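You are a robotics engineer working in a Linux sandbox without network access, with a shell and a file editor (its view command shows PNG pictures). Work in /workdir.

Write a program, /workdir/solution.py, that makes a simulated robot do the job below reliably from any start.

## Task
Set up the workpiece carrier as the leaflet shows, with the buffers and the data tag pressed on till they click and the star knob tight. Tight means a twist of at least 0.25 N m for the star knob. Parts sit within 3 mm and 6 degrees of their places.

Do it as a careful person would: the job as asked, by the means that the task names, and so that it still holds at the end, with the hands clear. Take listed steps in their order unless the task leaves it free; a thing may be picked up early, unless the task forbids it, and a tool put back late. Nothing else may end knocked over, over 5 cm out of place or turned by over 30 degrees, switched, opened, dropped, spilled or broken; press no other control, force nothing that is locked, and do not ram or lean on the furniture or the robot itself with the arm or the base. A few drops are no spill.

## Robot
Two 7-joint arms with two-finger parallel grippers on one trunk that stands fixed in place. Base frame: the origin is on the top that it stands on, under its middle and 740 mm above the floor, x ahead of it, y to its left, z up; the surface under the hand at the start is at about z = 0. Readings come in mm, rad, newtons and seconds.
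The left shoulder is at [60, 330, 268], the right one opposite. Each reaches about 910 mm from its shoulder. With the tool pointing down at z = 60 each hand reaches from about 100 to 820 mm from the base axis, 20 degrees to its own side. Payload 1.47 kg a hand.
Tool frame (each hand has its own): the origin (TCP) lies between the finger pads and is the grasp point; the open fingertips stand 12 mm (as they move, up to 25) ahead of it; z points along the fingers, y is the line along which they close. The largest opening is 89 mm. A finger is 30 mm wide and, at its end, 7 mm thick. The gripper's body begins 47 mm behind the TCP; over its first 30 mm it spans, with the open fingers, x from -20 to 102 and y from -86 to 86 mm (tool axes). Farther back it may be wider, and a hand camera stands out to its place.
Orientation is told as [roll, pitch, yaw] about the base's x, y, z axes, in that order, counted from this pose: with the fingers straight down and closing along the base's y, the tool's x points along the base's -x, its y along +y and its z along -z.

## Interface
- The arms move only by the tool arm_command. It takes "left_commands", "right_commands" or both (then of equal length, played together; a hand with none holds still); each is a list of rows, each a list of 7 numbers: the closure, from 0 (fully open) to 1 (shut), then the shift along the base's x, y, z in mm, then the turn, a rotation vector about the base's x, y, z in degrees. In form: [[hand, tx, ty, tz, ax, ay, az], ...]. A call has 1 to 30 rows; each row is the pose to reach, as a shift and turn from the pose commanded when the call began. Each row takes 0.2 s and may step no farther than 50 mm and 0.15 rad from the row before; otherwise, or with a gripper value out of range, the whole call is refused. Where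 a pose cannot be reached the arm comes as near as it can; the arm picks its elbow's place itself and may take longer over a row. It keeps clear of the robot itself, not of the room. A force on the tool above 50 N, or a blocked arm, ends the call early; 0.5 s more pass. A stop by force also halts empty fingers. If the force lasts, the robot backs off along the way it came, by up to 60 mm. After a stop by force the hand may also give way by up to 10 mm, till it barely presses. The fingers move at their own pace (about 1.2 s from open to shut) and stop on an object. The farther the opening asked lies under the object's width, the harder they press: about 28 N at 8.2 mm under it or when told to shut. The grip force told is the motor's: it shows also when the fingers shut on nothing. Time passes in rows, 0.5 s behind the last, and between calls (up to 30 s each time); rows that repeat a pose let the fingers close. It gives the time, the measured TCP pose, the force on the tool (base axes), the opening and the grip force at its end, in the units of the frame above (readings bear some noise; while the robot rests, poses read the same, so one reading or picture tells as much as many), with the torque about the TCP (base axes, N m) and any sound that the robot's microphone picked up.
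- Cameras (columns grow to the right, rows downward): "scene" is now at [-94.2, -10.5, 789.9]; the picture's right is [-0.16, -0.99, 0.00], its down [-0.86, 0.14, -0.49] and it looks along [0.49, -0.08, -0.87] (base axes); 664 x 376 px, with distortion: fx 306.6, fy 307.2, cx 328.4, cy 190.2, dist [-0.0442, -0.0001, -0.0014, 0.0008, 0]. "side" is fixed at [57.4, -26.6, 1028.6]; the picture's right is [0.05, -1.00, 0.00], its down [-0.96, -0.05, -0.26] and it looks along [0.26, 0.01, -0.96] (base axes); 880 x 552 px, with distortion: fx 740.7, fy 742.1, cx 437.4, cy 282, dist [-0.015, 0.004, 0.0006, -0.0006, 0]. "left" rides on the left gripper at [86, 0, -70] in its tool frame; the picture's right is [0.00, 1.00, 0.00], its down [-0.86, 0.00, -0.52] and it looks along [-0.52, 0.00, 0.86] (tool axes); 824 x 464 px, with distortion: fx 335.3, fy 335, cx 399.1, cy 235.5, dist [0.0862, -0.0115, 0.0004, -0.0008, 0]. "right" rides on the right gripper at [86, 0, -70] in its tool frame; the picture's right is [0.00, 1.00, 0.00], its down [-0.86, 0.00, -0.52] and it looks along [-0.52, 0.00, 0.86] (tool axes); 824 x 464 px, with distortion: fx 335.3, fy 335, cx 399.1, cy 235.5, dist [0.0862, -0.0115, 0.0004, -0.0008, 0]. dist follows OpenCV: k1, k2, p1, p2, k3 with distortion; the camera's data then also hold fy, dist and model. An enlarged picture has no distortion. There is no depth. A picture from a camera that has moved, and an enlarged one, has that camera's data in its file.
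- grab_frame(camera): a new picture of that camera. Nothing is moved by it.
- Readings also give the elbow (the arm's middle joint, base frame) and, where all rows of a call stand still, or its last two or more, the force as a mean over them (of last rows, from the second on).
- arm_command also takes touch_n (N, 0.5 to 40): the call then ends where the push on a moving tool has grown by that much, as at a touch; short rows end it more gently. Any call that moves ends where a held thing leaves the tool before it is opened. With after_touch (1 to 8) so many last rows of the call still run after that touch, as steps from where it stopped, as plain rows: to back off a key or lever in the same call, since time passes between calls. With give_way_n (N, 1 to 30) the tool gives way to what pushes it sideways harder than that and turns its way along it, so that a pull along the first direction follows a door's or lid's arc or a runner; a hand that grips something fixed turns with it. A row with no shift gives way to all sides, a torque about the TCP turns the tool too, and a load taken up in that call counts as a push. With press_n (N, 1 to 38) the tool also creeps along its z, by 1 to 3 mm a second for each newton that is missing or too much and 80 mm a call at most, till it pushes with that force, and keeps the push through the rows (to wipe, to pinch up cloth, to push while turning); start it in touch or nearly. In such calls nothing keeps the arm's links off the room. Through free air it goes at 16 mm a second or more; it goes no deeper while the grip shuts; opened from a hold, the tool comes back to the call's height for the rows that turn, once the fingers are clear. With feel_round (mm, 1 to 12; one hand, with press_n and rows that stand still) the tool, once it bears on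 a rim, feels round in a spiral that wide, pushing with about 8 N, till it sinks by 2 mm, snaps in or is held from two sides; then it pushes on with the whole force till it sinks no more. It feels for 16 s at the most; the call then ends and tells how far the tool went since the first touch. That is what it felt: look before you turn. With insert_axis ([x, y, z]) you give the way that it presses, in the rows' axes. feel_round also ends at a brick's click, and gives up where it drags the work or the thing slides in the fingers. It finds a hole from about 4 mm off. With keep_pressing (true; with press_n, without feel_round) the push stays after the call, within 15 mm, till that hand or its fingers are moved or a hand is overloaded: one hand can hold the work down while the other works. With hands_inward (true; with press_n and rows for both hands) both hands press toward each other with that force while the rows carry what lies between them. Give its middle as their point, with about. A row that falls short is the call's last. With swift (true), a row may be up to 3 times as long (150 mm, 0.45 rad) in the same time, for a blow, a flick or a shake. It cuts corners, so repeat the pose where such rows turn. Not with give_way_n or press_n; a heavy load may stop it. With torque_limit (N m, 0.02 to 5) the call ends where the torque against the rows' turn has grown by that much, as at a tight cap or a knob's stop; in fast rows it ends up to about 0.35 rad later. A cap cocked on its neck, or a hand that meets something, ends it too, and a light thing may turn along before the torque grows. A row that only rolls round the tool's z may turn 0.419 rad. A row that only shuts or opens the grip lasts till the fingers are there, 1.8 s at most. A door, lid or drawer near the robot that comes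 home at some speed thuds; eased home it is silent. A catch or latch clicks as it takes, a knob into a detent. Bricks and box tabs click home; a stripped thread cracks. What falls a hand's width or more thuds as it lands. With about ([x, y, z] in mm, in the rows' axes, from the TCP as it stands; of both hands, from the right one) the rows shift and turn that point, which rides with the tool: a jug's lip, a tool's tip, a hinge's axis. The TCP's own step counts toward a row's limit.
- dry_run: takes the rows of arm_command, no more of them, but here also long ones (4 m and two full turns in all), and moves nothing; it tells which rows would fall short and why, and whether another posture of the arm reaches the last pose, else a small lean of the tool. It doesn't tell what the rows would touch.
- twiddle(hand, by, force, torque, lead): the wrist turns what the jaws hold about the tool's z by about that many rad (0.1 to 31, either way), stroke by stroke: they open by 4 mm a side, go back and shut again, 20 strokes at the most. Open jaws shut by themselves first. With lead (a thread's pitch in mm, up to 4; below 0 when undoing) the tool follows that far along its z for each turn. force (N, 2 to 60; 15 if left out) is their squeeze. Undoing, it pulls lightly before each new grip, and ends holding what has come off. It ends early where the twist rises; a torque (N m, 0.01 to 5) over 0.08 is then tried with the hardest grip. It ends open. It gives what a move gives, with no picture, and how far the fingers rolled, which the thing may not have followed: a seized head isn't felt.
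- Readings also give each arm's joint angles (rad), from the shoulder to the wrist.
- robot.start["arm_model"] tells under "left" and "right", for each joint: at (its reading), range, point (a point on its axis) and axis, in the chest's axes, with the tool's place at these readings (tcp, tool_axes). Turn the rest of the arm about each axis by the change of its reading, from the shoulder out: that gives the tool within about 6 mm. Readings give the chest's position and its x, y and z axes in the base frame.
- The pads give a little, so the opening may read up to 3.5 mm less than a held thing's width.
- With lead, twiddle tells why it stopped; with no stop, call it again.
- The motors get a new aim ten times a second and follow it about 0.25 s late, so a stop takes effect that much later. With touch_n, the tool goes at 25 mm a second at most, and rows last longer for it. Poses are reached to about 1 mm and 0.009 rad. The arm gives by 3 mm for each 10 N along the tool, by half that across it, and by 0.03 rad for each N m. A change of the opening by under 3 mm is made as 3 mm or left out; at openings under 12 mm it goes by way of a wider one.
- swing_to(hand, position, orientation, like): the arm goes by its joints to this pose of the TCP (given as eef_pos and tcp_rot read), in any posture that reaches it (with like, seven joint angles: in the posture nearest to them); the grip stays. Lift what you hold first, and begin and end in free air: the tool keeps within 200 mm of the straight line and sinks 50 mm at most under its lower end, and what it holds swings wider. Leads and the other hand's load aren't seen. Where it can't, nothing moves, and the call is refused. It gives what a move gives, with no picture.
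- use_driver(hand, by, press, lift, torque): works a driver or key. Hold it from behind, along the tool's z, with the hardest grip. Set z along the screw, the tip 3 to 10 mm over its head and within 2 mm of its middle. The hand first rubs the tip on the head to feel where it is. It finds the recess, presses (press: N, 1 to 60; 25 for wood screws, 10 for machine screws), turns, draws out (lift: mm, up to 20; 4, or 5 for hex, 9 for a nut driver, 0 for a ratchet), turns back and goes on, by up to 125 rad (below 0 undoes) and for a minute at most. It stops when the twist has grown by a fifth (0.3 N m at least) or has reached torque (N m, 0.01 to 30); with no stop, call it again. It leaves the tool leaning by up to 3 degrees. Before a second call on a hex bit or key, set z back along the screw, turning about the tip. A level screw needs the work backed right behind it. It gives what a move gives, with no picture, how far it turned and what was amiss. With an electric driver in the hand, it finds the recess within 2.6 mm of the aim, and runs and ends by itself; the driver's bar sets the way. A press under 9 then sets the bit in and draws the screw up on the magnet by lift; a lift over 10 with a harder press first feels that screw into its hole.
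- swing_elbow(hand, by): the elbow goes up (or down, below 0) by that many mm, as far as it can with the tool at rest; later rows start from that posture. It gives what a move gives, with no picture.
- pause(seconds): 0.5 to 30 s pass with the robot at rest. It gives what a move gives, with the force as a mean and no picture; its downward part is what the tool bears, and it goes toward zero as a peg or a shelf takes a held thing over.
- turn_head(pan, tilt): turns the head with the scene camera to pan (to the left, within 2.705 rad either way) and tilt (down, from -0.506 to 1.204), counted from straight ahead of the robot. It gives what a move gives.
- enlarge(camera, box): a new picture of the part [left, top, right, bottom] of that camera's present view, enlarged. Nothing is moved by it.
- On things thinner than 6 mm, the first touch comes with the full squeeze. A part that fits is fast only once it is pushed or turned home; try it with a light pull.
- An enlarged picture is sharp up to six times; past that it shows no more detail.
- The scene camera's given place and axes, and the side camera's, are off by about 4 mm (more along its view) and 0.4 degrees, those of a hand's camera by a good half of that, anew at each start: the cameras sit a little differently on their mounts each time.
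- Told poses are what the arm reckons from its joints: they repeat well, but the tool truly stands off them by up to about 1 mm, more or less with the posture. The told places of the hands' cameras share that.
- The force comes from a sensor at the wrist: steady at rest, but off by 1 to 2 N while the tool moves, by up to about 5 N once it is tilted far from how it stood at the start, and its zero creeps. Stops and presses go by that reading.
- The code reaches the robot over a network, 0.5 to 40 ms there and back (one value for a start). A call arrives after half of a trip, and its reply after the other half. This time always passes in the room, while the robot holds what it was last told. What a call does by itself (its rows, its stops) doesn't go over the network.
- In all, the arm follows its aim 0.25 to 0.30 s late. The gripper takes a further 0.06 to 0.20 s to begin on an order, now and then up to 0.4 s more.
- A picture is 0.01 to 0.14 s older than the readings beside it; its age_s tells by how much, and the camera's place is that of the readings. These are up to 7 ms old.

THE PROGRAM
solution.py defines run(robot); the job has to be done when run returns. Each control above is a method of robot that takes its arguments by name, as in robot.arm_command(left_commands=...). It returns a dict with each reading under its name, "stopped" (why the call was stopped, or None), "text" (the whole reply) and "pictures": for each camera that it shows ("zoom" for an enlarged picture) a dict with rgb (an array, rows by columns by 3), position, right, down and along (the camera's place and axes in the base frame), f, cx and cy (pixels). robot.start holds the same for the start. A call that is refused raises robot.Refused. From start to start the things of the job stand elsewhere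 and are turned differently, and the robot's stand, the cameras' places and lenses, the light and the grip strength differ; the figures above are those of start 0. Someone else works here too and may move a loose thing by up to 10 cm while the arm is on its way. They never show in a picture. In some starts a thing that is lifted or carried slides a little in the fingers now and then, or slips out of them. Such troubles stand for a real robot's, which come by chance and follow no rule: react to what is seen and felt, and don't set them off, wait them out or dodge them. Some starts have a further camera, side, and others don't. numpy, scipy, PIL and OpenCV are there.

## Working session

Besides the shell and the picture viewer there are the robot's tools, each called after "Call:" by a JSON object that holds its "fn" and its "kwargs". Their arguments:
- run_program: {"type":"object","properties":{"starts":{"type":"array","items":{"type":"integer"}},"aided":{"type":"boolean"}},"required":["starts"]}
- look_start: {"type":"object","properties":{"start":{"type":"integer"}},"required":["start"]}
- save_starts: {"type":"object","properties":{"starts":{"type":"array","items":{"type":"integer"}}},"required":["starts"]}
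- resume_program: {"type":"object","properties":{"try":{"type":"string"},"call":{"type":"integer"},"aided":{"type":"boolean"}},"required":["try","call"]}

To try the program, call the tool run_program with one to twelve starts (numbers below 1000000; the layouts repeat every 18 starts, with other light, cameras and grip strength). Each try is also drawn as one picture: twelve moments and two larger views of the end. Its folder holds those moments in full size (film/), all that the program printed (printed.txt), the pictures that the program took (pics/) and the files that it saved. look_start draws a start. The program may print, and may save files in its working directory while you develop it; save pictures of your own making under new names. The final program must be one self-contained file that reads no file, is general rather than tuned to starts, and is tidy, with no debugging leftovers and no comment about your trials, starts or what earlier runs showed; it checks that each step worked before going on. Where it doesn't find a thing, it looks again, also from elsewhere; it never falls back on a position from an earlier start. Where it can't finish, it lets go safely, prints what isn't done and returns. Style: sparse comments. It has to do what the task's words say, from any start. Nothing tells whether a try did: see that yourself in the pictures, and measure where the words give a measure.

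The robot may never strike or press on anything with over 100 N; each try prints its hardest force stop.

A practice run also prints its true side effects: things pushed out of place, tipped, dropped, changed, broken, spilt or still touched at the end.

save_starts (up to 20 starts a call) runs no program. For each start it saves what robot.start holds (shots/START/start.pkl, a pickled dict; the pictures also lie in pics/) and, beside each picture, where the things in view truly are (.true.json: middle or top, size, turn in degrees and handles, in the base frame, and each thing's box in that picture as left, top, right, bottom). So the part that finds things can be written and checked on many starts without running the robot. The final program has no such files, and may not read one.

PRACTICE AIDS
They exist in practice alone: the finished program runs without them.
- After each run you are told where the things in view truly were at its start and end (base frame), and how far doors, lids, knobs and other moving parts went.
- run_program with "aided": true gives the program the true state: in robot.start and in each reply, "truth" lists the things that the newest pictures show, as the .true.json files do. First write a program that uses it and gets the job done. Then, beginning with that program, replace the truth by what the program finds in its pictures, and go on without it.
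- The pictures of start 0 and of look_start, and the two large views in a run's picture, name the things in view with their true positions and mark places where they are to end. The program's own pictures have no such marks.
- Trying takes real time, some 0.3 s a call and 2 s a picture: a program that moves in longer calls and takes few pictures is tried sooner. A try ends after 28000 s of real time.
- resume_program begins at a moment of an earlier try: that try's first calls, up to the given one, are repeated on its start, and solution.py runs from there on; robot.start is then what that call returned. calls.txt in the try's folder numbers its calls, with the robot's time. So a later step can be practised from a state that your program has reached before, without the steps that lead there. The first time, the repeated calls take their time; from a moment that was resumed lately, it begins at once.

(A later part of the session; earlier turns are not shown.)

View /workdir/v/a.png

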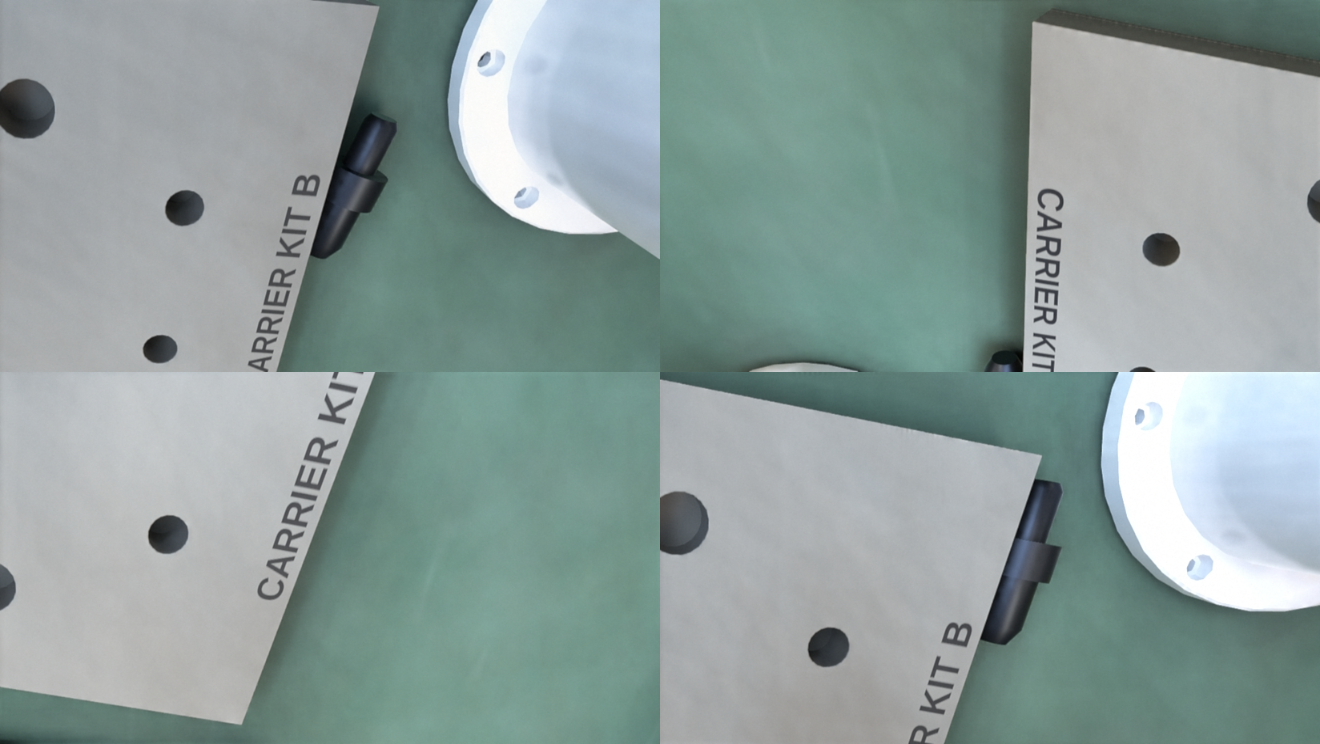

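```bash
cd /workdir && wc -l src/*.py && ls
```

```text
   127 src/a_geometry.py
   114 src/b_things.py
   292 src/c_motion.py
   350 src/d_vision.py
   305 src/e_finding.py
    60 src/exp1.py
    58 src/exp2.py
    34 src/exp3.py
    32 src/exp4.py
    40 src/exphead.py
   251 src/f_planning.py
   210 src/g_cell.py
   334 src/h_job.py
    29 src/kin0.py
    77 src/x_collect.py
    43 src/x_log.py
  2356 total
bench.py
build.sh
calall.py
cmp.py
colstat.py
dev.py
ed.py
env.sh
fitdims.py
fitknob.py
fitparts.py
lg.sh
lib.py
mont.py
pics
resume.py
runs
shots
show.py
solution.py
src
start0
t1.py
t10.py
t11.py
t12.py
t13.py
t14.py
t15.py
t16.py
t17.py
t18.py
t19.py
t2.py
t20.py
t3.py
t4.py
t5.py
t6.py
t7.py
t8.py
t9.py
tr.sh
v
```

```bash
cd /workdir && cat src/a_geometry.py src/b_things.py src/c_motion.py
```

```text
"""Sets up the workpiece carrier: buffers, tag, bushes, pins, nest plate, washer, star knob.

Lengths are in mm. A pose is a 4 x 4 matrix. A thing's frame has its origin in the middle of
its foot and its z along the way that is up once it is fitted.
"""
import contextlib
import functools
import heapq
import itertools
import math
import re
import warnings
from typing import NamedTuple

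import cv2
import numpy as np
from scipy import ndimage
from scipy.spatial.transform import Rotation


# ---------------------------------------------------------------- geometry

IDENTITY = np.eye(3)
UP = IDENTITY[2]
DOWN = np.diag([-1.0, 1.0, -1.0])


def unit(v):
    v = np.asarray(v, float)
    return v / (norm(v)[..., None] + 1e-12)


def norm(v):
    return np.sqrt(np.einsum('...i,...i', v, v))


def wrap(angle):
    return (angle + np.pi) % (2 * np.pi) - np.pi


def angle_between(a, b):
    return np.degrees(np.arccos(np.clip(unit(a) @ unit(b), -1, 1)))


def rot(v):
    x, y, z = map(float, v)
    angle = math.sqrt(x * x + y * y + z * z) + 1e-12
    K = np.array([[0, -z, y], [z, 0, -x], [-y, x, 0]]) / angle
    return IDENTITY + math.sin(angle) * K + (1 - math.cos(angle)) * K @ K


def rotvec(R):
    return Rotation.from_matrix(R).as_rotvec()


def turn_z(degrees):
    return rot([0, 0, np.radians(degrees)])


def turn_y(degrees):
    return rot([0, np.radians(degrees), 0])


def turn_onto(a, b):
    """The shortest rotation that takes direction a to direction b."""
    axis = np.cross(unit(a), unit(b))
    if norm(axis) < 1e-9:
        axis = np.cross(a, [0.6, 0.64, 0.48])
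    return rot(unit(axis) * np.radians(angle_between(a, b)))


def pose(p=(0, 0, 0), R=IDENTITY):
    T = np.eye(4)
    T[:3, :3], T[:3, 3] = R, p
    return T


def inverse(T):
    return pose(-T[:3, :3].T @ T[:3, 3], T[:3, :3].T)


def apply(T, points):
    return np.asarray(points, float) @ T[:3, :3].T + T[:3, 3]


def shifted(T, by):
    return pose(T[:3, 3] + by, T[:3, :3])


def heading(T):
    return np.degrees(np.arctan2(T[1, 0], T[0, 0]))


def tool(yaw, lean=0.0):
    """Fingers down, the wrist leaning toward the bearing yaw, the camera on the upper side."""
    return turn_z(yaw) @ turn_y(lean) @ DOWN


def circle(count):
    t = (np.arange(count) + 0.5) * 2 * np.pi / count
    return np.c_[np.cos(t), np.sin(t), np.zeros(count)]


def box(centre, size):
    return pose(centre), np.array(size, float) / 2, False


def cylinder(x, y, radius, low, high):
    return pose([x, y, (low + high) / 2]), np.array([radius, radius, (high - low) / 2]), True


def distance(points, solid):
    """Signed distance from points to a box or a cylinder."""
    T, half, is_round = solid
    q = np.abs((points - T[:3, 3]) @ T[:3, :3])
    a, b, c = q[..., 0] - half[0], q[..., 1] - half[1], q[..., 2] - half[2]
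    if is_round:
        a, b = np.hypot(q[..., 0], q[..., 1]) - half[0], -1e3
    outside = np.maximum(a, 0) ** 2 + np.maximum(b, 0) ** 2 + np.maximum(c, 0) ** 2
    return np.sqrt(outside) + np.minimum(np.maximum(np.maximum(a, b), c), 0)


def box_surface(low, high, spacing):
    axes = [np.linspace(a, b, int(np.ceil((b - a) / spacing)) + 1) for a, b in zip(low, high)]
    grid = np.stack(np.meshgrid(*axes), -1).reshape(-1, 3)
    return grid[(np.isclose(grid, low) | np.isclose(grid, high)).any(1)]


# ---------------------------------------------------------------- the kit

# Outlines of the round things as (radius, height), from the foot up.
PROFILES = {
    'buffer': [(18.5, 0), (19, 0.5), (19, 19.5), (18.5, 20)],
    'tag': [(14.4, 0), (14.9, 0.5), (14.9, 12.3), (14.2, 13)],
    'bush': [(7.6, 0), (8.85, 1.7), (8.85, 14), (13.3, 14), (13.8, 14.5), (13.8, 22.5), (13.3, 23)],
    'thin pin': [(4.7, 0), (5.85, 1.6), (5.85, 18), (10.9, 18), (10.9, 30), (5.9, 30), (5.9, 47), (3.1, 53.5)],
    'thick pin': [(4.7, 0), (5.85, 1.6), (5.85, 18), (10.9, 18), (10.9, 30), (7.85, 30), (7.85, 47), (5, 53.5)],
    'washer': [(15.3, 0), (15.7, 0.4), (15.7, 7.6), (15.3, 8)],
    'knob': [(9.2, 0), (9.2, 16), (20, 16), (20, 25), (17.3, 27), (5, 28)],
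    'corner stud': [(5, 0), (5, 12), (3.45, 15)],
    'tag peg': [(3, 0), (3, 6), (1.4, 9)],
    'screw': [(3.85, 0), (3.85, 55), (2.8, 57)],
    'peg': [(3.65, 0), (3.65, 5), (3, 6)],
}
PROFILES['plain knob'] = PROFILES['knob']
# Radii of the circles that show on the under side and on the top.
FACE_CIRCLES = {
    'buffer': ([6, 9.5], [5.2, 9.5]), 'tag': ([4.7], [3.2, 10, 11.4]), 'bush': ([6.1], [6.1]),
    'washer': ([4.3], [4.3]), 'knob': ([5.2], []),
}
STAR_LOBE = 0.085
RESTING_TILTS = {'buffer': (0, 90, 180), 'tag': (0, 90, 180), 'bush': (0, 69, 90, 180), 'thin pin': (0, 90),
                 'thick pin': (0, 90), 'washer': (0, 180), 'knob': (0, 58, 90, 180)}
SHANK = {'bush': 14, 'thin pin': 18, 'thick pin': 18}
KIT = {'buffer': 4, 'tag': 1, 'bush': 2, 'thin pin': 1, 'thick pin': 1, 'nest': 1, 'washer': 1, 'knob': 1}
PLATE_TOP = 20.0
STUDS = [(84, 64), (-84, 64), (-84, -64), (84, -64)]
TAG_PEG = (0, -57)
BUSH_HOLES = [(-36, 0), (36, 0)]

# Flat things: size, circles on the top as (x, y, radius), and what stands on the top.
PLATES = {
    'carrier': ((200, 160, PLATE_TOP), [(*at, 9.15) for at in BUSH_HOLES] + [(*TAG_PEG, 15.4), (*TAG_PEG, 18.5)],
                [('corner stud', at) for at in STUDS] + [('tag peg', TAG_PEG), ('screw', (0, 0))]),
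    'board A': ((190, 220, 12), [],
                [('peg', (x, y)) for x in (-45, 45) for y in (0, 65)] + [('peg', (x, -60)) for x in (-60, 0, 60)]),
    'board B': ((200, 220, 24), [(-60, -5, 9.5), (60, -5, 9.5), (-30, -62, 6.5), (30, -62, 6.5)], []),
    'nest': ((180, 48, 16), [(-71, 0, 10), (-36, 0, 6.0), (0, 0, 4.3), (36, 0, 7.9), (71, 0, 10)], []),
}
LABELS = {'carrier': box((0, 56, PLATE_TOP), (100, 6, 0)), 'board A': box((0, -101, 12), (84, 6, 0)),
          'board B': box((0, -101, 24), (84, 6, 0))}
LEAFLET = pose((0, 48, 132.5), rot([np.radians(-20), 0, 0])), np.array([210, 1, 141.0]), False


def profile_solids(kind, x=0, y=0, z=0):
    profile = PROFILES[kind]
    return [cylinder(x, y, max(r0, r1) * (1 + STAR_LOBE * (kind == 'knob' and r1 > 12)), z + z0, z + z1)
            for (r0, z0), (r1, z1) in zip(profile, profile[1:]) if z1 > z0]


@functools.lru_cache(None)
def own_solids(kind):
    if kind == 'leaflet':
        return [LEAFLET, (pose((0, 192, 0), turn_z(180)) @ LEAFLET[0], *LEAFLET[1:])]
    if kind in PROFILES:
        return profile_solids(kind)
    size, _, posts = PLATES[kind]
    solids = [box((0, 0, size[2] / 2), size)]
    solids += [cylinder(*at, PROFILES[post][0][0], 0, size[2] + height(post)) for post, at in posts]
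    if kind == 'board B':
        solids += [box((x, 65, 15), (8, 64, 30)) for x in (-50, 50)]
    return solids


def height(kind):
    if kind == 'leaflet':
        return 265
    return PROFILES[kind][-1][1] if kind in PROFILES else PLATES[kind][0][2]


ROBOT_SOLIDS = [cylinder(0, 0, 62, 0, 130), cylinder(-20, 0, 40, 0, 800)] + [
    cylinder(60, y, *shape) for y in (-330, 330) for shape in ((64, 0, 12), (50, 0, 190), (75, 190, 330))]
# The robot lets no hand come closer to the arms' columns than this.
KEEP_OFF = [cylinder(60, y, 77, 0, 330) for y in (-330, 330)]


class Thing:
    def __init__(self, kind, T, score=0.0):
        self.kind, self.T, self.score = kind, T, score
        self.seat = None
        self.squeeze = 1.0

    @property
    def axis(self):
        return self.T[:3, 2]

    @property
    def centre(self):
        return apply(self.T, [0, 0, height(self.kind) / 2])

    @property
    def tilt(self):
        return angle_between(self.axis, UP)

    def solids(self):
        return [(self.T @ T, half, is_round) for T, half, is_round in own_solids(self.kind)]


def solids_of(things):
    return [solid for thing in things for solid in thing.solids()]


def ground_level(points, things):
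    """The height of the plate or table under the points."""
    level = np.zeros(points.shape[:-1])
    for thing in things:
        if thing.kind in PLATES:
            length, width, top = PLATES[thing.kind][0]
            over = (np.abs(apply(inverse(thing.T), points)[..., :2]) < [length / 2, width / 2]).all(-1)
            level = np.maximum(level, over * (thing.T[2, 3] + top))
    return level

# ---------------------------------------------------------------- arms

OPEN = 88.9
CAMERA = pose([86, 0, -70], turn_y(-31.1) @ turn_z(90))


class Trouble(Exception):
    """A step did not work; the job may still go on after a fresh look."""


def fingertip(gap):
    """How far the fingertips stand ahead of the TCP."""
    return np.sqrt(55 ** 2 - (35.5 - (OPEN - gap) / 2) ** 2) - 29.7


@functools.lru_cache(None)
def gripper_pieces(gap):
    """Points on the pieces of the gripper in the tool frame, and the extra room that each piece needs."""
    tip, inner = fingertip(gap), gap / 2
    pieces = []
    for out, back, front, width, spacing, margin in ((7.5, 20, 0, 15.5, 4, 0), (11, 38, 20, 16, 6, 0.5),
                                                     (22, 52, 38, 16, 8, 1.5), (42, 100, 52, 16, 12, 3)):
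        piece = box_surface((-width, inner, tip - back), (width, inner + out, tip - front), spacing)
        pieces.append((np.vstack([piece, piece * [1, -1, 1]]), margin))
    return pieces + [(box_surface((-38, -52, -150), (38, 52, -75), 15), 5),
                     (box_surface((66, -16, -115), (103, 16, -48), 10), 4),
                     (box_surface((-48, -48, -290), (48, 48, -150), 24), 10)]


@functools.lru_cache(None)
def part_cloud(kind):
    if kind == 'nest':
        return box_surface((-90, -24, 0), (90, 24, 16), 8)
    return np.vstack([circle(24) * r + UP * z for r, z in PROFILES[kind]])


class Room:
    """The free space above the table and between some solids."""

    def __init__(self, solids):
        self.solids = solids
        centres = np.reshape([T[:3, 3] for T, _, _ in solids], (-1, 3))
        extents = np.reshape([np.abs(T[:3, :3]) @ half for T, half, _ in solids], (-1, 3))
        self.low, self.high = centres - extents, centres + extents

    def around(self, points, most=25):
        """The least distance from a cloud of points, or from each of several, to anything."""
        least = np.minimum(points[..., 2].min(-1), most)
        flat = points.reshape(-1, 3)
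        apart = np.maximum(self.low - flat.max(0), flat.min(0) - self.high).max(1)
        for k in np.nonzero(apart < least.max())[0]:
            least = np.minimum(least, distance(points, self.solids[k]).min(-1))
        return least

    def clearance(self, T, gap, most=25):
        """The least distance from the gripper to anything."""
        for points, margin in gripper_pieces(round(gap)):
            most = self.around(apply(T, points), most + margin) - margin
            if most < 0:
                break
        return most


def swing_and_spin(R):
    swing = turn_onto(-UP, R[:, 2])
    return rotvec(swing), np.radians(heading(swing.T @ R @ DOWN))


class Chain:
    """Kinematics of one arm."""

    def __init__(self, model, chest):
        self.zero, self.range = np.array(model['at']), np.array(model['range'])
        self.points, self.axes = np.array(model['point']) + chest, unit(model['axis'])
        self.solved = {}
        self.tool = pose(np.array(model['tcp']) + chest,
                         Rotation.from_matrix(np.array(model['tool_axes']).T).as_matrix())

    def forward(self, q):
        R, t, points, axes = np.eye(3), np.zeros(3), [], []
        for point, axis, angle in zip(self.points, self.axes, q - self.zero):
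            points.append(R @ point + t)
            axes.append(R @ axis)
            R = R @ rot(axis * angle)
            t = points[-1] - R @ point
        return pose(t, R) @ self.tool, np.array(points), np.array(axes)

    def bearing(self, T):
        wrist = T[:3, 3] - 200 * T[:3, 2] - self.points[0]
        return np.arctan2(wrist[1], wrist[0])

    def solve(self, T):
        """Joint angles that reach T, or a pose close to it, with the elbow up; None if there are none."""
        key = np.round(T[:3] / [0.04, 0.04, 0.04, 20]).astype(int).tobytes()
        if key not in self.solved:
            self.solved[key] = self.search(T)
        return self.solved[key]

    def search(self, T):
        sense, bearing = self.axes[0, 2], self.bearing(T)
        roll = wrap(swing_and_spin(T[:3, :3])[1] - np.pi - bearing)
        q = np.array([sense * bearing, -0.1, 0, 2.4, 0, 0.9, -sense * roll])
        weight = np.array([1, 1, 0.3, 1, 1, 1, 1])
        for _ in range(20):
            now, points, axes = self.forward(q)
            error = np.r_[(T[:3, 3] - now[:3, 3]) / 300, rotvec(T[:3, :3] @ now[:3, :3].T)]
            if np.abs(error).max() < 5e-3:
                q[6] = wrap(q[6])
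                inside = (q > self.range[:, 0] + 0.03) & (q < self.range[:, 1] - 0.03)
                return q if inside[:6].all() else None
            J = np.vstack([np.cross(axes, now[:3, 3] - points).T / 300, axes.T]) * weight
            step = weight * (J.T @ np.linalg.solve(J @ J.T + 1e-3 * np.eye(6), error))
            q += step * min(1, 0.4 / np.abs(step).max())
        return None


class Hand:
    def __init__(self, cell, name):
        self.cell, self.name = cell, name
        self.side = 1 if name == 'left' else -1
        start = cell.robot.start
        self.chain = Chain(start['arm_model'][name], np.array(start['chest position']))
        self.opening = OPEN
        self.held = None
        self.grip = None
        self.origin = None
        self.raised_at = None
        self.mount = np.eye(4)
        self.mat = None

    def reading(self, what):
        return np.array(self.cell.reply[f'{self.name}_{what}'], float)

    @property
    def T(self):
        R = Rotation.from_euler('xyz', self.reading('tcp_rot')).as_matrix()
        return pose(self.reading('eef_pos'), R @ DOWN)

    @property
    def gap(self):
        return float(self.reading('finger_gap'))

    def holds(self):
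        return self.gap > self.opening + 3

    def rows(self, poses):
        now, rows, last = self.T, [], np.zeros(3)
        for T in poses:
            v = rotvec(T[:3, :3] @ now[:3, :3].T)
            last = min((v, v - 2 * np.pi * unit(v)), key=lambda option: norm(option - last))
            rows.append([1 - self.opening / OPEN, *map(float, T[:3, 3] - now[:3, 3]), *map(float, np.degrees(last))])
        return rows

    def command(self, rows, **options):
        reply = self.cell.call('arm_command', **{self.name + '_commands': rows}, **options)
        return reply['stopped']

    def line(self, start, end, spin=None, step=40.0):
        """Poses along a straight line; spin is the turn about the tool's axis, the short way if None."""
        (swing0, spin0), (swing1, spin1) = swing_and_spin(start[:3, :3]), swing_and_spin(end[:3, :3])
        spin = wrap(spin1 - spin0) if spin is None else spin
        shift = end[:3, 3] - start[:3, 3]
        count = int(max(norm(shift) / step, (norm(swing1 - swing0) + abs(spin)) / 0.135)) + 1
        return [pose(start[:3, 3] + t * shift,
                     rot(swing0 + t * (swing1 - swing0)) @ rot(UP * (spin0 + t * spin)) @ DOWN)
                for t in np.arange(1, count + 1) / count]

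    def follow(self, poses):
        """Tells whether the tool has arrived."""
        for first in range(0, len(poses), 21):
            stopped = self.command(self.rows(poses[first:first + 21]))
            if stopped:
                raise Trouble(f'{self.name} hand {stopped}')
        return norm(self.T[:3, 3] - poses[-1][:3, 3]) < 4 and norm(rotvec(self.T[:3, :3].T @ poses[-1][:3, :3])) < 0.04

    def move(self, T):
        if not self.follow(self.line(self.T, T)):
            raise Trouble(f'the {self.name} hand fell short')

    def shift(self, by, step=25.0, **options):
        """Moves by that much, whatever the tool bears; tells why the move was stopped."""
        count = int(norm(by) / step) + 1
        return self.command([[1 - self.opening / OPEN, *map(float, by * (k + 1) / count), 0, 0, 0] for k in range(count)], **options)

    def set_opening(self, opening):
        self.opening = float(np.clip(opening, 0, OPEN))
        self.shift(np.zeros(3))

    def in_reach(self, poses):
        picked = poses[::-1][::int(np.ceil(len(poses) / 30))][::-1]
        try:
            return 'fall short' not in self.cell.ask('dry_run', **{self.name + '_commands': self.rows(picked)})['text']
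        except Trouble:
            return False

    def strain(self, T):
        """How awkward the arm's posture at T is; infinite where T is out of reach."""
        q = self.chain.solve(T)
        if q is None:
            return np.inf
        if Room(self.cell.backdrop()).around(self.chain.forward(q)[1][3:6], 70) < 60:
            return np.inf
        return max(abs(q[6]) - 2.6, 0) * 6 + max(q[3] - 2.8, 0) * 10 + max(0.9 - q[3], 0) * 3 + max(0.45 - q[5], 0) * 10

    def effort(self, T):
        strain = self.strain(T)
        if np.isinf(strain):
            return strain
        roll = abs(self.chain.solve(T)[6] - self.reading('joint angles')[6])
        return strain + 0.2 * roll + norm(T[:3, 3] - self.T[:3, 3]) / 500

    def spin_to(self, T):
        """The turn about the tool's axis that leads to T without passing the last joint's stop."""
        q = self.chain.solve(T)
        spins = []
        for where, joint in ((self.T, self.reading('joint angles')[6]), (T, 0 if q is None else q[6])):
            guess = np.pi + self.chain.bearing(where) + self.side * joint
            spins.append(guess + wrap(swing_and_spin(where[:3, :3])[1] - guess))
        return spins[1] - spins[0]

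    def clearance(self, T, room):
        least = room.clearance(T, max(self.gap, self.opening), 14)
        return room.around(apply(T @ self.grip, part_cloud(self.held.kind)), least) if self.held else least

    def is_free(self, start, end, spin, room, needed):
        return all(self.clearance(T, room) >= needed(T) for T in self.line(start, end, spin, step=15))

    def ways(self, goal):
        """Paths to the goal that keep clear of things: out to some level, across and in. The most direct first."""
        start, room = self.T, self.cell.room()
        ends = [(T[:3, 3], self.clearance(T, room) - 2) for T in (start, goal)]
        spins = [self.spin_to(goal)]
        if abs(spins[0]) > np.pi + 0.5:
            spins.append(wrap(spins[0]))

        def needed(T):
            return min(12, *[clear + norm(T[:3, 3] - at) / 4 for at, clear in ends])

        def exits(T, level):
            inward = ([320, 120 * self.side, 0] - T[:3, 3]) * [1, 1, 0]
            overs = (shifted(T, aside + UP * max(level - T[2, 3], 0)) for aside in (0, inward / 2, inward, *circle(8) * 80))
            return list(itertools.islice((over for over in overs if self.is_free(T, over, None, room, needed)), 3))

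        if norm(goal[:2, 3] - start[:2, 3]) < 70 and self.is_free(start, goal, spins[0], room, lambda T: min(12, ends[0][1], ends[1][1])):
            yield self.line(start, goal, spins[0])
        for level in (105, 140, 200, 320):
            options = itertools.product(exits(start, level), exits(goal, level), spins)
            for out, over, spin in itertools.islice((leg for leg in options if self.is_free(*leg, room, needed)), 3):
                legs = (start, out, None), (out, over, spin), (over, goal, None)
                yield [T for leg in legs if leg[2] is not None or not np.allclose(*leg[:2]) for T in self.line(*leg)]

    def raise_elbow(self):
        q = self.chain.solve(self.T)
        if q is not None and self.raised_at != self.T.round(1).tolist():
            elbow, best = (self.chain.forward(angles)[1][3] for angles in (self.reading('joint angles'), q))
            if norm(best - elbow) > 90 and best[2] > elbow[2] + 10:
                with contextlib.suppress(Trouble):
                    self.cell.call('swing_elbow', hand=self.name, by=float(best[2] - elbow[2]))
                log('elbow', self.name, elbow.round(), best.round(), self.chain.forward(self.reading('joint angles'))[1][3].round()) #DEV
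                self.raised_at = self.T.round(1).tolist()

    def route(self, goal, then=()):
        """A free path to the goal from which the poses in then can be reached too, or None."""
        self.raise_elbow()
        onward = [T for a, b in zip([goal, *then], then) for T in self.line(a, b)]
        return next((path for path in itertools.islice(self.ways(goal), 7) if self.in_reach(path + onward)), None)

    def go(self, goal, then=()):
        for _ in range(2):
            path = self.route(goal, then)
            if not path or self.follow(path):
                return bool(path)
        return False

    def swing(self, T):
        """Goes by the joints to a pose high above the table, into the elbow-up posture."""
        if self.T[2, 3] < 320:
            self.move(shifted(self.T, UP * (340 - self.T[2, 3])))
        with warnings.catch_warnings():
            warnings.simplefilter('ignore')
            angles = Rotation.from_matrix(T[:3, :3] @ DOWN).as_euler('xyz')
        self.cell.call('swing_to', hand=self.name, position=T[:3, 3].tolist(), orientation=angles.tolist(),
                       like=self.chain.solve(T).tolist())

    def park(self):
        goal = pose([300, 470 * self.side, 340], tool(180 + 30 * self.side))
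        if norm(self.T[:3, 3] - goal[:3, 3]) > 10:
            if not self.go(goal):
                self.swing(goal)
            self.raise_elbow()
```

```bash
cd /workdir && cat src/d_vision.py
```

```text
# ---------------------------------------------------------------- outlines and pictures

def outline(kind, eye, step):
    """Points, tangents and weights of the edges that a thing shows to an eye in its own frame."""
    grain = 2.0 ** np.round(np.log2(norm(eye) / 60))
    return stored_outline(kind, tuple(np.round(eye / grain) * grain + 0.01), step)


@functools.lru_cache(3000)
def stored_outline(kind, eye, step):
    return (round_outline if kind in PROFILES else flat_outline)(kind, np.array(eye), step)


def ring(kind, radius, z, angles):
    if kind == 'knob' and radius > 12:
        radius = radius * (1 + STAR_LOBE * np.cos(6 * angles))
    return np.stack([radius * np.cos(angles), radius * np.sin(angles), np.full(len(angles), z)], 1)


def round_outline(kind, eye, step):
    profile = PROFILES[kind]
    count = 72
    angles = np.arange(count) * 2 * np.pi / count
    rings = [ring(kind, r, z, angles) for r, z in profile]
    tangents = [unit(np.roll(P, -1, 0) - np.roll(P, 1, 0)) for P in rings]
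    normals = [-UP] + [unit(np.cross(t0 + t1, b - a))
                       for a, b, t0, t1 in zip(rings, rings[1:], tangents, tangents[1:])] + [UP]
    pieces = []
    for i, P in enumerate(rings):
        below, above = (((eye - P) * n).sum(1) > 0 for n in normals[i:i + 2])
        beside_face = any(np.abs(n[..., 2]).min() > 0.99 for n in normals[i:i + 2])
        crease = np.mean((normals[i] * normals[i + 1]).sum(-1)) < (0.8 if beside_face else 0.6)
        weight = np.where(below != above, 1.0, 0.5 * crease * below)
        weight[np.arange(count) % max(1, round(count * step / (2 * np.pi * profile[i][0]))) > 0] = 0
        pieces.append((P, tangents[i], weight))
    for i, (a, b) in enumerate(zip(rings, rings[1:])):
        if profile[i + 1][1] - profile[i][1] < 1.5:
            continue
        facing = ((eye - a) * normals[i + 1]).sum(1)
        for j in np.nonzero(facing * np.roll(facing, -1) < 0)[0]:
            k = (j + 1) % count
            share = facing[j] / (facing[j] - facing[k])
            pieces.append(line_piece(a[j] + share * (a[k] - a[j]), b[j] + share * (b[k] - b[j]), step))
    for outward, radii, z in zip((-1, 1), FACE_CIRCLES.get(kind, ()), (0, height(kind))):
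        if unit(eye - UP * z)[2] * outward > 0.12:
            pieces += [circle_piece((0, 0, z), r, step) for r in radii]
    points, tangents, weights = join(pieces)
    probes = points[:, None] + unit(eye - points)[:, None] * (0.6 * 1.35 ** np.arange(16))[:, None]
    radii, levels = np.array(profile, float).T
    limit = np.interp(probes[..., 2], levels + 1e-6 * np.arange(len(levels)), radii, left=0, right=0)
    if kind == 'knob':
        limit *= 1 + STAR_LOBE * (limit > 12) * np.cos(6 * np.arctan2(probes[..., 1], probes[..., 0]))
    seen = (np.hypot(probes[..., 0], probes[..., 1]) > limit - 0.15).all(1)
    return points[seen], tangents[seen], weights[seen]


def circle_piece(centre, radius, step):
    rim = circle(max(8, int(2 * np.pi * radius / step)))
    return rim * radius + centre, np.cross(UP, rim), 1.0


def line_piece(a, b, step, weight=1.0):
    a, b = np.array(a, float), np.array(b, float)
    count = int(norm(b - a) / step) + 1
    return a + (b - a) * ((np.arange(count) + 0.5) / count)[:, None], unit(b - a), weight


def join(pieces):
    points = np.vstack([p[0] for p in pieces])
    tangents = np.vstack([np.broadcast_to(p[1], p[0].shape) for p in pieces])
    weights = np.concatenate([np.broadcast_to(p[2], len(p[0])) for p in pieces])
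    return points[weights > 0], tangents[weights > 0], weights[weights > 0]


def flat_outline(kind, eye, step):
    if kind == 'leaflet':
        corners = [(-210, 96, 265), (-210, 0, 0.5), (210, 0, 0.5), (210, 96, 265)]
        return join([line_piece(a, b, 4 * step) for a, b in zip(corners, corners[1:])])
    (length, width, top), circles, posts = PLATES[kind]
    corners = np.array([(1, 1, 0), (-1, 1, 0), (-1, -1, 0), (1, -1, 0)]) * [length / 2, width / 2, 0]
    pieces = [circle_piece((x, y, top), r, step) for x, y, r in circles]
    for a, b in zip(corners, np.roll(corners, -1, 0)):
        facing = unit(eye - a) @ unit(a + b)
        pieces.append(line_piece(a + UP * top, b + UP * top, 2.5 * step, 0.5 if facing > 0 else 1.0))
        if kind == 'nest' and facing > 0.1:
            pieces.append(line_piece(a, b, 2.5 * step))
    for post, at in posts:
        points, tangents, weights = outline(post, np.round((eye - [*at, top]) / 10) * 10, step)
        pieces.append((points + [*at, top], tangents, weights))
    points, tangents, weights = join(pieces)
    seen = ~hidden(points, eye, own_solids(kind)[1:], -1.5)
    return points[seen], tangents[seen], weights[seen]


def hidden(points, eye, solids, grow):
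    """Which points lie behind one of the solids."""
    result, directions = np.zeros(len(points), bool), unit(points - eye)
    for T, half, is_round in solids:
        half, toward = np.maximum(half + grow, 0.1), T[:3, 3] - eye
        tangent = toward @ toward - half @ half
        close = np.nonzero(directions @ toward > (np.sqrt(tangent) if tangent > 0 else -np.inf))[0]
        if len(close) == 0:
            continue
        start, ray = -toward @ T[:3, :3], (points[close] - eye) @ T[:3, :3] + 1e-9
        near, far = ((-np.sign(ray) * half - start) / ray).max(1), ((np.sign(ray) * half - start) / ray).min(1)
        if is_round:
            a, b = (ray[:, :2] ** 2).sum(1), ray[:, :2] @ start[:2]
            root = np.sqrt(np.maximum(b * b - a * (start[:2] @ start[:2] - half[0] ** 2), 0))
            near, far = np.maximum(near, (-b - root) / a), np.minimum(far, (-b + root) / a)
        result[close] |= (near < far) & (near < 1) & (far > 0)
    return result


def finger_solids(T, gap):
    solids = []
    for side, (out, back, front) in itertools.product((-1, 1), ((8, 20, 0), (11, 38, 20), (22, 52, 38), (42, 100, 52))):
        centre = (0, side * (gap + out) / 2, fingertip(gap) - (back + front) / 2)
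        solids.append((T @ pose(centre), np.array([32, out, back - front]) / 2, False))
    return solids


def sample(image, pixels):
    grid = np.asarray(pixels, np.float32)
    values = cv2.remap(image, grid.reshape(len(grid), -1, 2), None, cv2.INTER_LINEAR, borderMode=cv2.BORDER_REPLICATE)
    return values.reshape(grid.shape[:-1] + image.shape[2:])


def ramp(x, zero, one):
    return np.clip((x - zero) / (one - zero), 0, 1)


def mat_colour(view):
    colours = view.smooth(1.6)[::4, ::4].reshape(-1, 3)
    r, g, b = np.log(colours + 8).T
    green = np.where(g > np.maximum(r, b), g - (r + b) / 2, -1)
    return np.median(colours[green > np.percentile(green, 70)], 0)


def tints(rgb, mat):
    """How well each pixel fits each colour, judged against the colour of the mat."""
    r, g, b = np.moveaxis(np.log(rgb / mat + 0.08), -1, 0)
    warm, light, reddish = (r + g) / 2 - b, (r + g + b) / 3, ramp(r - g, 0.6, 0.9)
    yellow, blue = ramp(warm, 0.25, 0.5) * (1 - reddish), ramp(-warm, 0.25, 0.45)
    plain = (1 - reddish) * (1 - yellow) * (1 - blue)
    grey = plain * ramp((r + b) / 2 - g, 0.06, 0.13)
    black = np.maximum(ramp(light, -0.5, -1.0) * (1 - reddish) * (1 - yellow), grey * ramp(light, 0.15, -0.3))
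    glare = ramp(rgb.min(-1), 170, 210) * ramp(rgb[..., 0], 225, 245)
    return {'red': reddish * ramp(g - b, 0.6, 0.4), 'yellow': np.maximum(yellow, 0.55 * glare), 'blue': blue, 'plain': np.maximum(plain, glare),
            'black': black, 'covered': 1 - plain + grey, 'white': grey * ramp(light, 0, 0.3)}


def edge_layers(rgb, count=8):
    """The strength of the edges in a picture, a layer for each direction."""
    shades = np.log(rgb + 30)
    shades = 1.4 * shades - 0.82 * shades.mean(2, keepdims=True)
    gx, gy = (cv2.Sobel(shades, cv2.CV_32F, *order) / 4 for order in ((1, 0), (0, 1)))
    a, b = (gx * gx - gy * gy).sum(2), 2 * (gx * gy).sum(2)
    size, direction = np.sqrt(np.hypot(a, b)), np.arctan2(b, a) / 2
    pixels, across = np.indices(size.shape)[::-1].transpose(1, 2, 0), np.dstack([np.cos(direction), np.sin(direction)])
    ridge = size >= np.maximum(sample(size, pixels + across), sample(size, pixels - across))
    strength = ridge * size ** 2 / (size ** 2 + 0.09 ** 2)
    return np.array([strength * ramp(np.cos(2 * (direction - k * np.pi / count)), 0.5, 0.85) for k in range(count)], np.float32)


class View:
    """An enlarged picture of a hand's camera."""

    def __init__(self, picture, hand, T, gap):
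        self.hand, self.tool, self.fingers = hand, T, finger_solids(T, gap)
        axes = np.array([picture['right'], picture['down'], picture['along']]).T
        self.told = pose(picture['position'], Rotation.from_matrix(axes).as_matrix())
        self.f, self.middle = picture['f'], np.array([picture['cx'], picture['cy']])
        self.rgb = picture['rgb']
        self.size = np.array(self.rgb.shape[1::-1])
        self.slack = np.eye(4)
        self.blurred = {}

    def smooth(self, sigma):
        if sigma not in self.blurred:
            self.blurred[sigma] = cv2.GaussianBlur(self.rgb.astype(np.float32), (0, 0), sigma)
        return self.blurred[sigma]

    def edges(self):
        return edge_layers(self.smooth(0.8)).max(0)

    def tints(self):
        return tints(self.smooth(1.6), self.hand.mat)

    @property
    def T(self):
        return self.told @ self.hand.mount @ self.slack

    @property
    def eye(self):
        return self.T[:3, 3]

    def project(self, points):
        local = apply(inverse(self.T), points)
        return local[..., :2] / np.maximum(local[..., 2:], 1) * self.f + self.middle

    def ground(self, pixels):
        """Where the rays through the pixels meet the table."""
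        rays = np.c_[(pixels - self.middle) / self.f, np.ones(len(pixels))] @ self.T[:3, :3].T
        return self.eye + rays * self.eye[2] / np.maximum(-rays[:, 2:], 0.05)

    def scale(self, point):
        """Pixels for each mm."""
        return self.f / max(apply(inverse(self.T), point)[2], 1)

    def sees(self, points, solids=()):
        pixels = self.project(points)
        seen = ((pixels > 3) & (pixels < self.size - 4)).all(1)
        if seen.any():
            seen[seen] = ~hidden(points[seen], self.eye, self.fingers, 0.7) & ~hidden(points[seen], self.eye, solids, -0.5)
        return seen


def spacing(view, thing):
    return max(1.5, round(5 / view.scale(thing.centre)) / 2)


def measure(view, thing, reach, solids=()):
    """Looks for the picture's edges within reach (mm) of the thing's outline.

    Gives the outline's points, the directions in which a move of them shows, how far off the
    edges lie along these, the points' weights and the edges' strengths.
    """
    eye = apply(inverse(thing.T), view.eye)
    scale = view.scale(thing.centre)
    points, tangents, weights = outline(thing.kind, eye, spacing(view, thing))
    points, tangents = apply(thing.T, points * [1, thing.squeeze, 1]), tangents @ thing.T[:3, :3].T
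    seen = view.sees(points, solids) & (norm(np.cross(tangents, unit(points - view.eye))) > 0.25)
    points, tangents, weights = points[seen], tangents[seen], weights[seen]
    if len(points) < 6:
        return None
    pixels = view.project(points)
    along = unit(view.project(points + 0.1 * tangents) - pixels)
    across = along[:, ::-1] * [1, -1]
    normals = unit(np.cross(tangents, points - view.eye))
    gain = ((view.project(points + 0.1 * normals) - pixels) * across).sum(1) / 0.1
    pitch = 2.0 ** np.clip(np.round(np.log2(reach * scale / 7)), 0, 2)
    half = max(2, int(np.ceil(reach * scale / pitch)))
    offsets = np.arange(-half - 2, half + 3) * pitch
    grid = pixels[:, None] + across[:, None] * offsets[:, None]
    image = view.smooth(0.8 * pitch)
    colours = sum(sample(image, grid + along[:, None] * k * pitch) for k in (-1.5, 0, 1.5)) / 3
    change = (colours[:, 2:] - colours[:, :-2]) / (colours.mean((1, 2)) + 30)[:, None, None]
    grey = change.mean(2, keepdims=True)
    slope = np.sqrt(grey[..., 0] ** 2 + 2 * ((change - grey) ** 2).sum(2))
    before, at, after = slope[:, :-2], slope[:, 1:-1], slope[:, 2:]
    strength = np.where((at >= before) & (at > after), at ** 2 / (at ** 2 + 0.06 ** 2), 0)
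    place = offsets[2:-2] + pitch * np.clip(0.5 * (before - after) / np.minimum(before - 2 * at + after, -1e-6), -0.5, 0.5)
    best = np.argmax((strength + 0.3 * np.minimum(at, 1) * (strength > 0)) * np.exp(-0.5 * (place / (0.8 * half * pitch)) ** 2), 1)
    rows = np.arange(len(points))
    return points, normals, place[rows, best] / gain, weights, strength[rows, best]


def twist_rows(points, normals, T):
    """How a small shift and turn in the axes of T moves the points along their normals."""
    local, direction = apply(inverse(T), points), normals @ T[:3, :3]
    return np.c_[direction, np.cross(local, direction)]


def nudged(T, twist):
    return T @ pose(twist[:3], rot(twist[3:]))


def solve_robustly(A, offsets, weights, tolerance, stiffness, pull=0):
    x = np.zeros(A.shape[1])
    for width in (3, 2, 1.5, 1, 1):
        w = weights / (1 + ((offsets - A @ x) / (width * tolerance)) ** 2) ** 2
        x = np.linalg.solve(A.T @ (A * w[:, None]) + np.diag(stiffness), A.T @ (w * offsets) + stiffness * pull)
    return x


FREE = (10, 10, 10, 0.3, 0.3, 0.3)
FLAT = (10, 10, 1e-4, 1e-6, 1e-6, 0.3)
UPRIGHT = (10, 10, 10, 1e-6, 1e-6, 0.3)
CAMERA_PLAY = (0.3, 0.3, 0.3, 1e-6, 1e-6, 1e-6)


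def refine(thing, views, reaches, freedom=FREE, solids=(), riders=()):
    """Fits the thing's pose to the edges, its own and those of the riders that have their seats on it.

    freedom tells how far it may be off, along and about its own axes.
    """
    middle = pose(UP * height(thing.kind) / 2 * (thing.kind in PROFILES))
    stiffness, moved = 1 / np.array(freedom) ** 2, np.zeros(6)
    for reach in reaches:
        rows, group = [], [thing] + [Thing(rider.kind, thing.T @ rider.seat) for rider in riders]
        for view, member in itertools.product(views, group):
            found = measure(view, member, reach, [*solids, *solids_of(other for other in group if other is not member)])
            if found:
                points, normals, offsets, weights, strengths = found
                tolerance = max(0.3 * reach, 0.6 / view.scale(thing.centre))
                rows.append(np.c_[twist_rows(points, normals, thing.T @ middle) / tolerance,
                                  offsets / tolerance, weights * strengths * (1 if member is thing else 0.4)])
        if not rows:
            break
        rows = np.vstack(rows)
        twist = solve_robustly(rows[:, :6], rows[:, 6], rows[:, 7], 1, stiffness, -moved)
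        thing.T = nudged(thing.T @ middle, twist) @ inverse(middle)
        moved += twist
    return thing


def edge_support(thing, views, solids=()):
    """The share of the outline that the pictures bear out, and the outline's visible length."""
    hits = total = 0.0
    for view in views:
        tolerance = max(0.5, 0.9 / view.scale(thing.centre))
        found = measure(view, thing, 2 * tolerance, solids)
        if found:
            offsets, weights, strengths = found[2:]
            weights = weights * spacing(view, thing)
            hits += (weights * strengths * np.exp(-0.5 * (offsets / tolerance) ** 2)).sum()
            total += weights.sum()
    return hits / (total + 10), total


def calibrate(views, plates, reaches):
    """Fits the flat things and the mounts of the cameras together; each view may be a little off."""
    hands = list({view.hand: 0 for view in views})
    spread = np.concatenate([FLAT] * len(plates) + [(2, 2, 2, 0.005, 0.005, 0.005)] * len(hands)
                            + [(0.4, 0.4, 0.4, 0.001, 0.001, 0.001)] * len(views))
    for reach in reaches:
        blocks = []
        for (i, plate), (k, view) in itertools.product(enumerate(plates), enumerate(views)):
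            found = measure(view, plate, reach)
            if found:
                points, normals, offsets, weights, strengths = found
                block = np.zeros((len(points), len(spread) // 6, 6))
                block[:, i] = twist_rows(points, normals, plate.T)
                block[:, len(plates) + hands.index(view.hand)] = block[:, k - len(views)] = -twist_rows(points, normals, view.T)
                tolerance = max(0.3 * reach, 0.6 / view.scale(plate.centre))
                blocks.append(np.c_[block.reshape(len(points), -1) / tolerance, offsets / tolerance, 0.2 * weights * strengths])
        rows = np.vstack(blocks)
        so_far = [np.r_[T[:3, 3], rotvec(T[:3, :3])] for T in [h.mount for h in hands] + [v.slack for v in views]]
        twists = iter(solve_robustly(rows[:, :-2], rows[:, -2], rows[:, -1], 1, 1 / spread ** 2,
                                     -np.r_[np.zeros(6 * len(plates)), np.ravel(so_far)]).reshape(-1, 6))
        for plate in plates:
            plate.T = nudged(plate.T, next(twists))
        for hand in hands:
            hand.mount = nudged(hand.mount, next(twists))
        for view in views:
            view.slack = nudged(view.slack, next(twists))
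```

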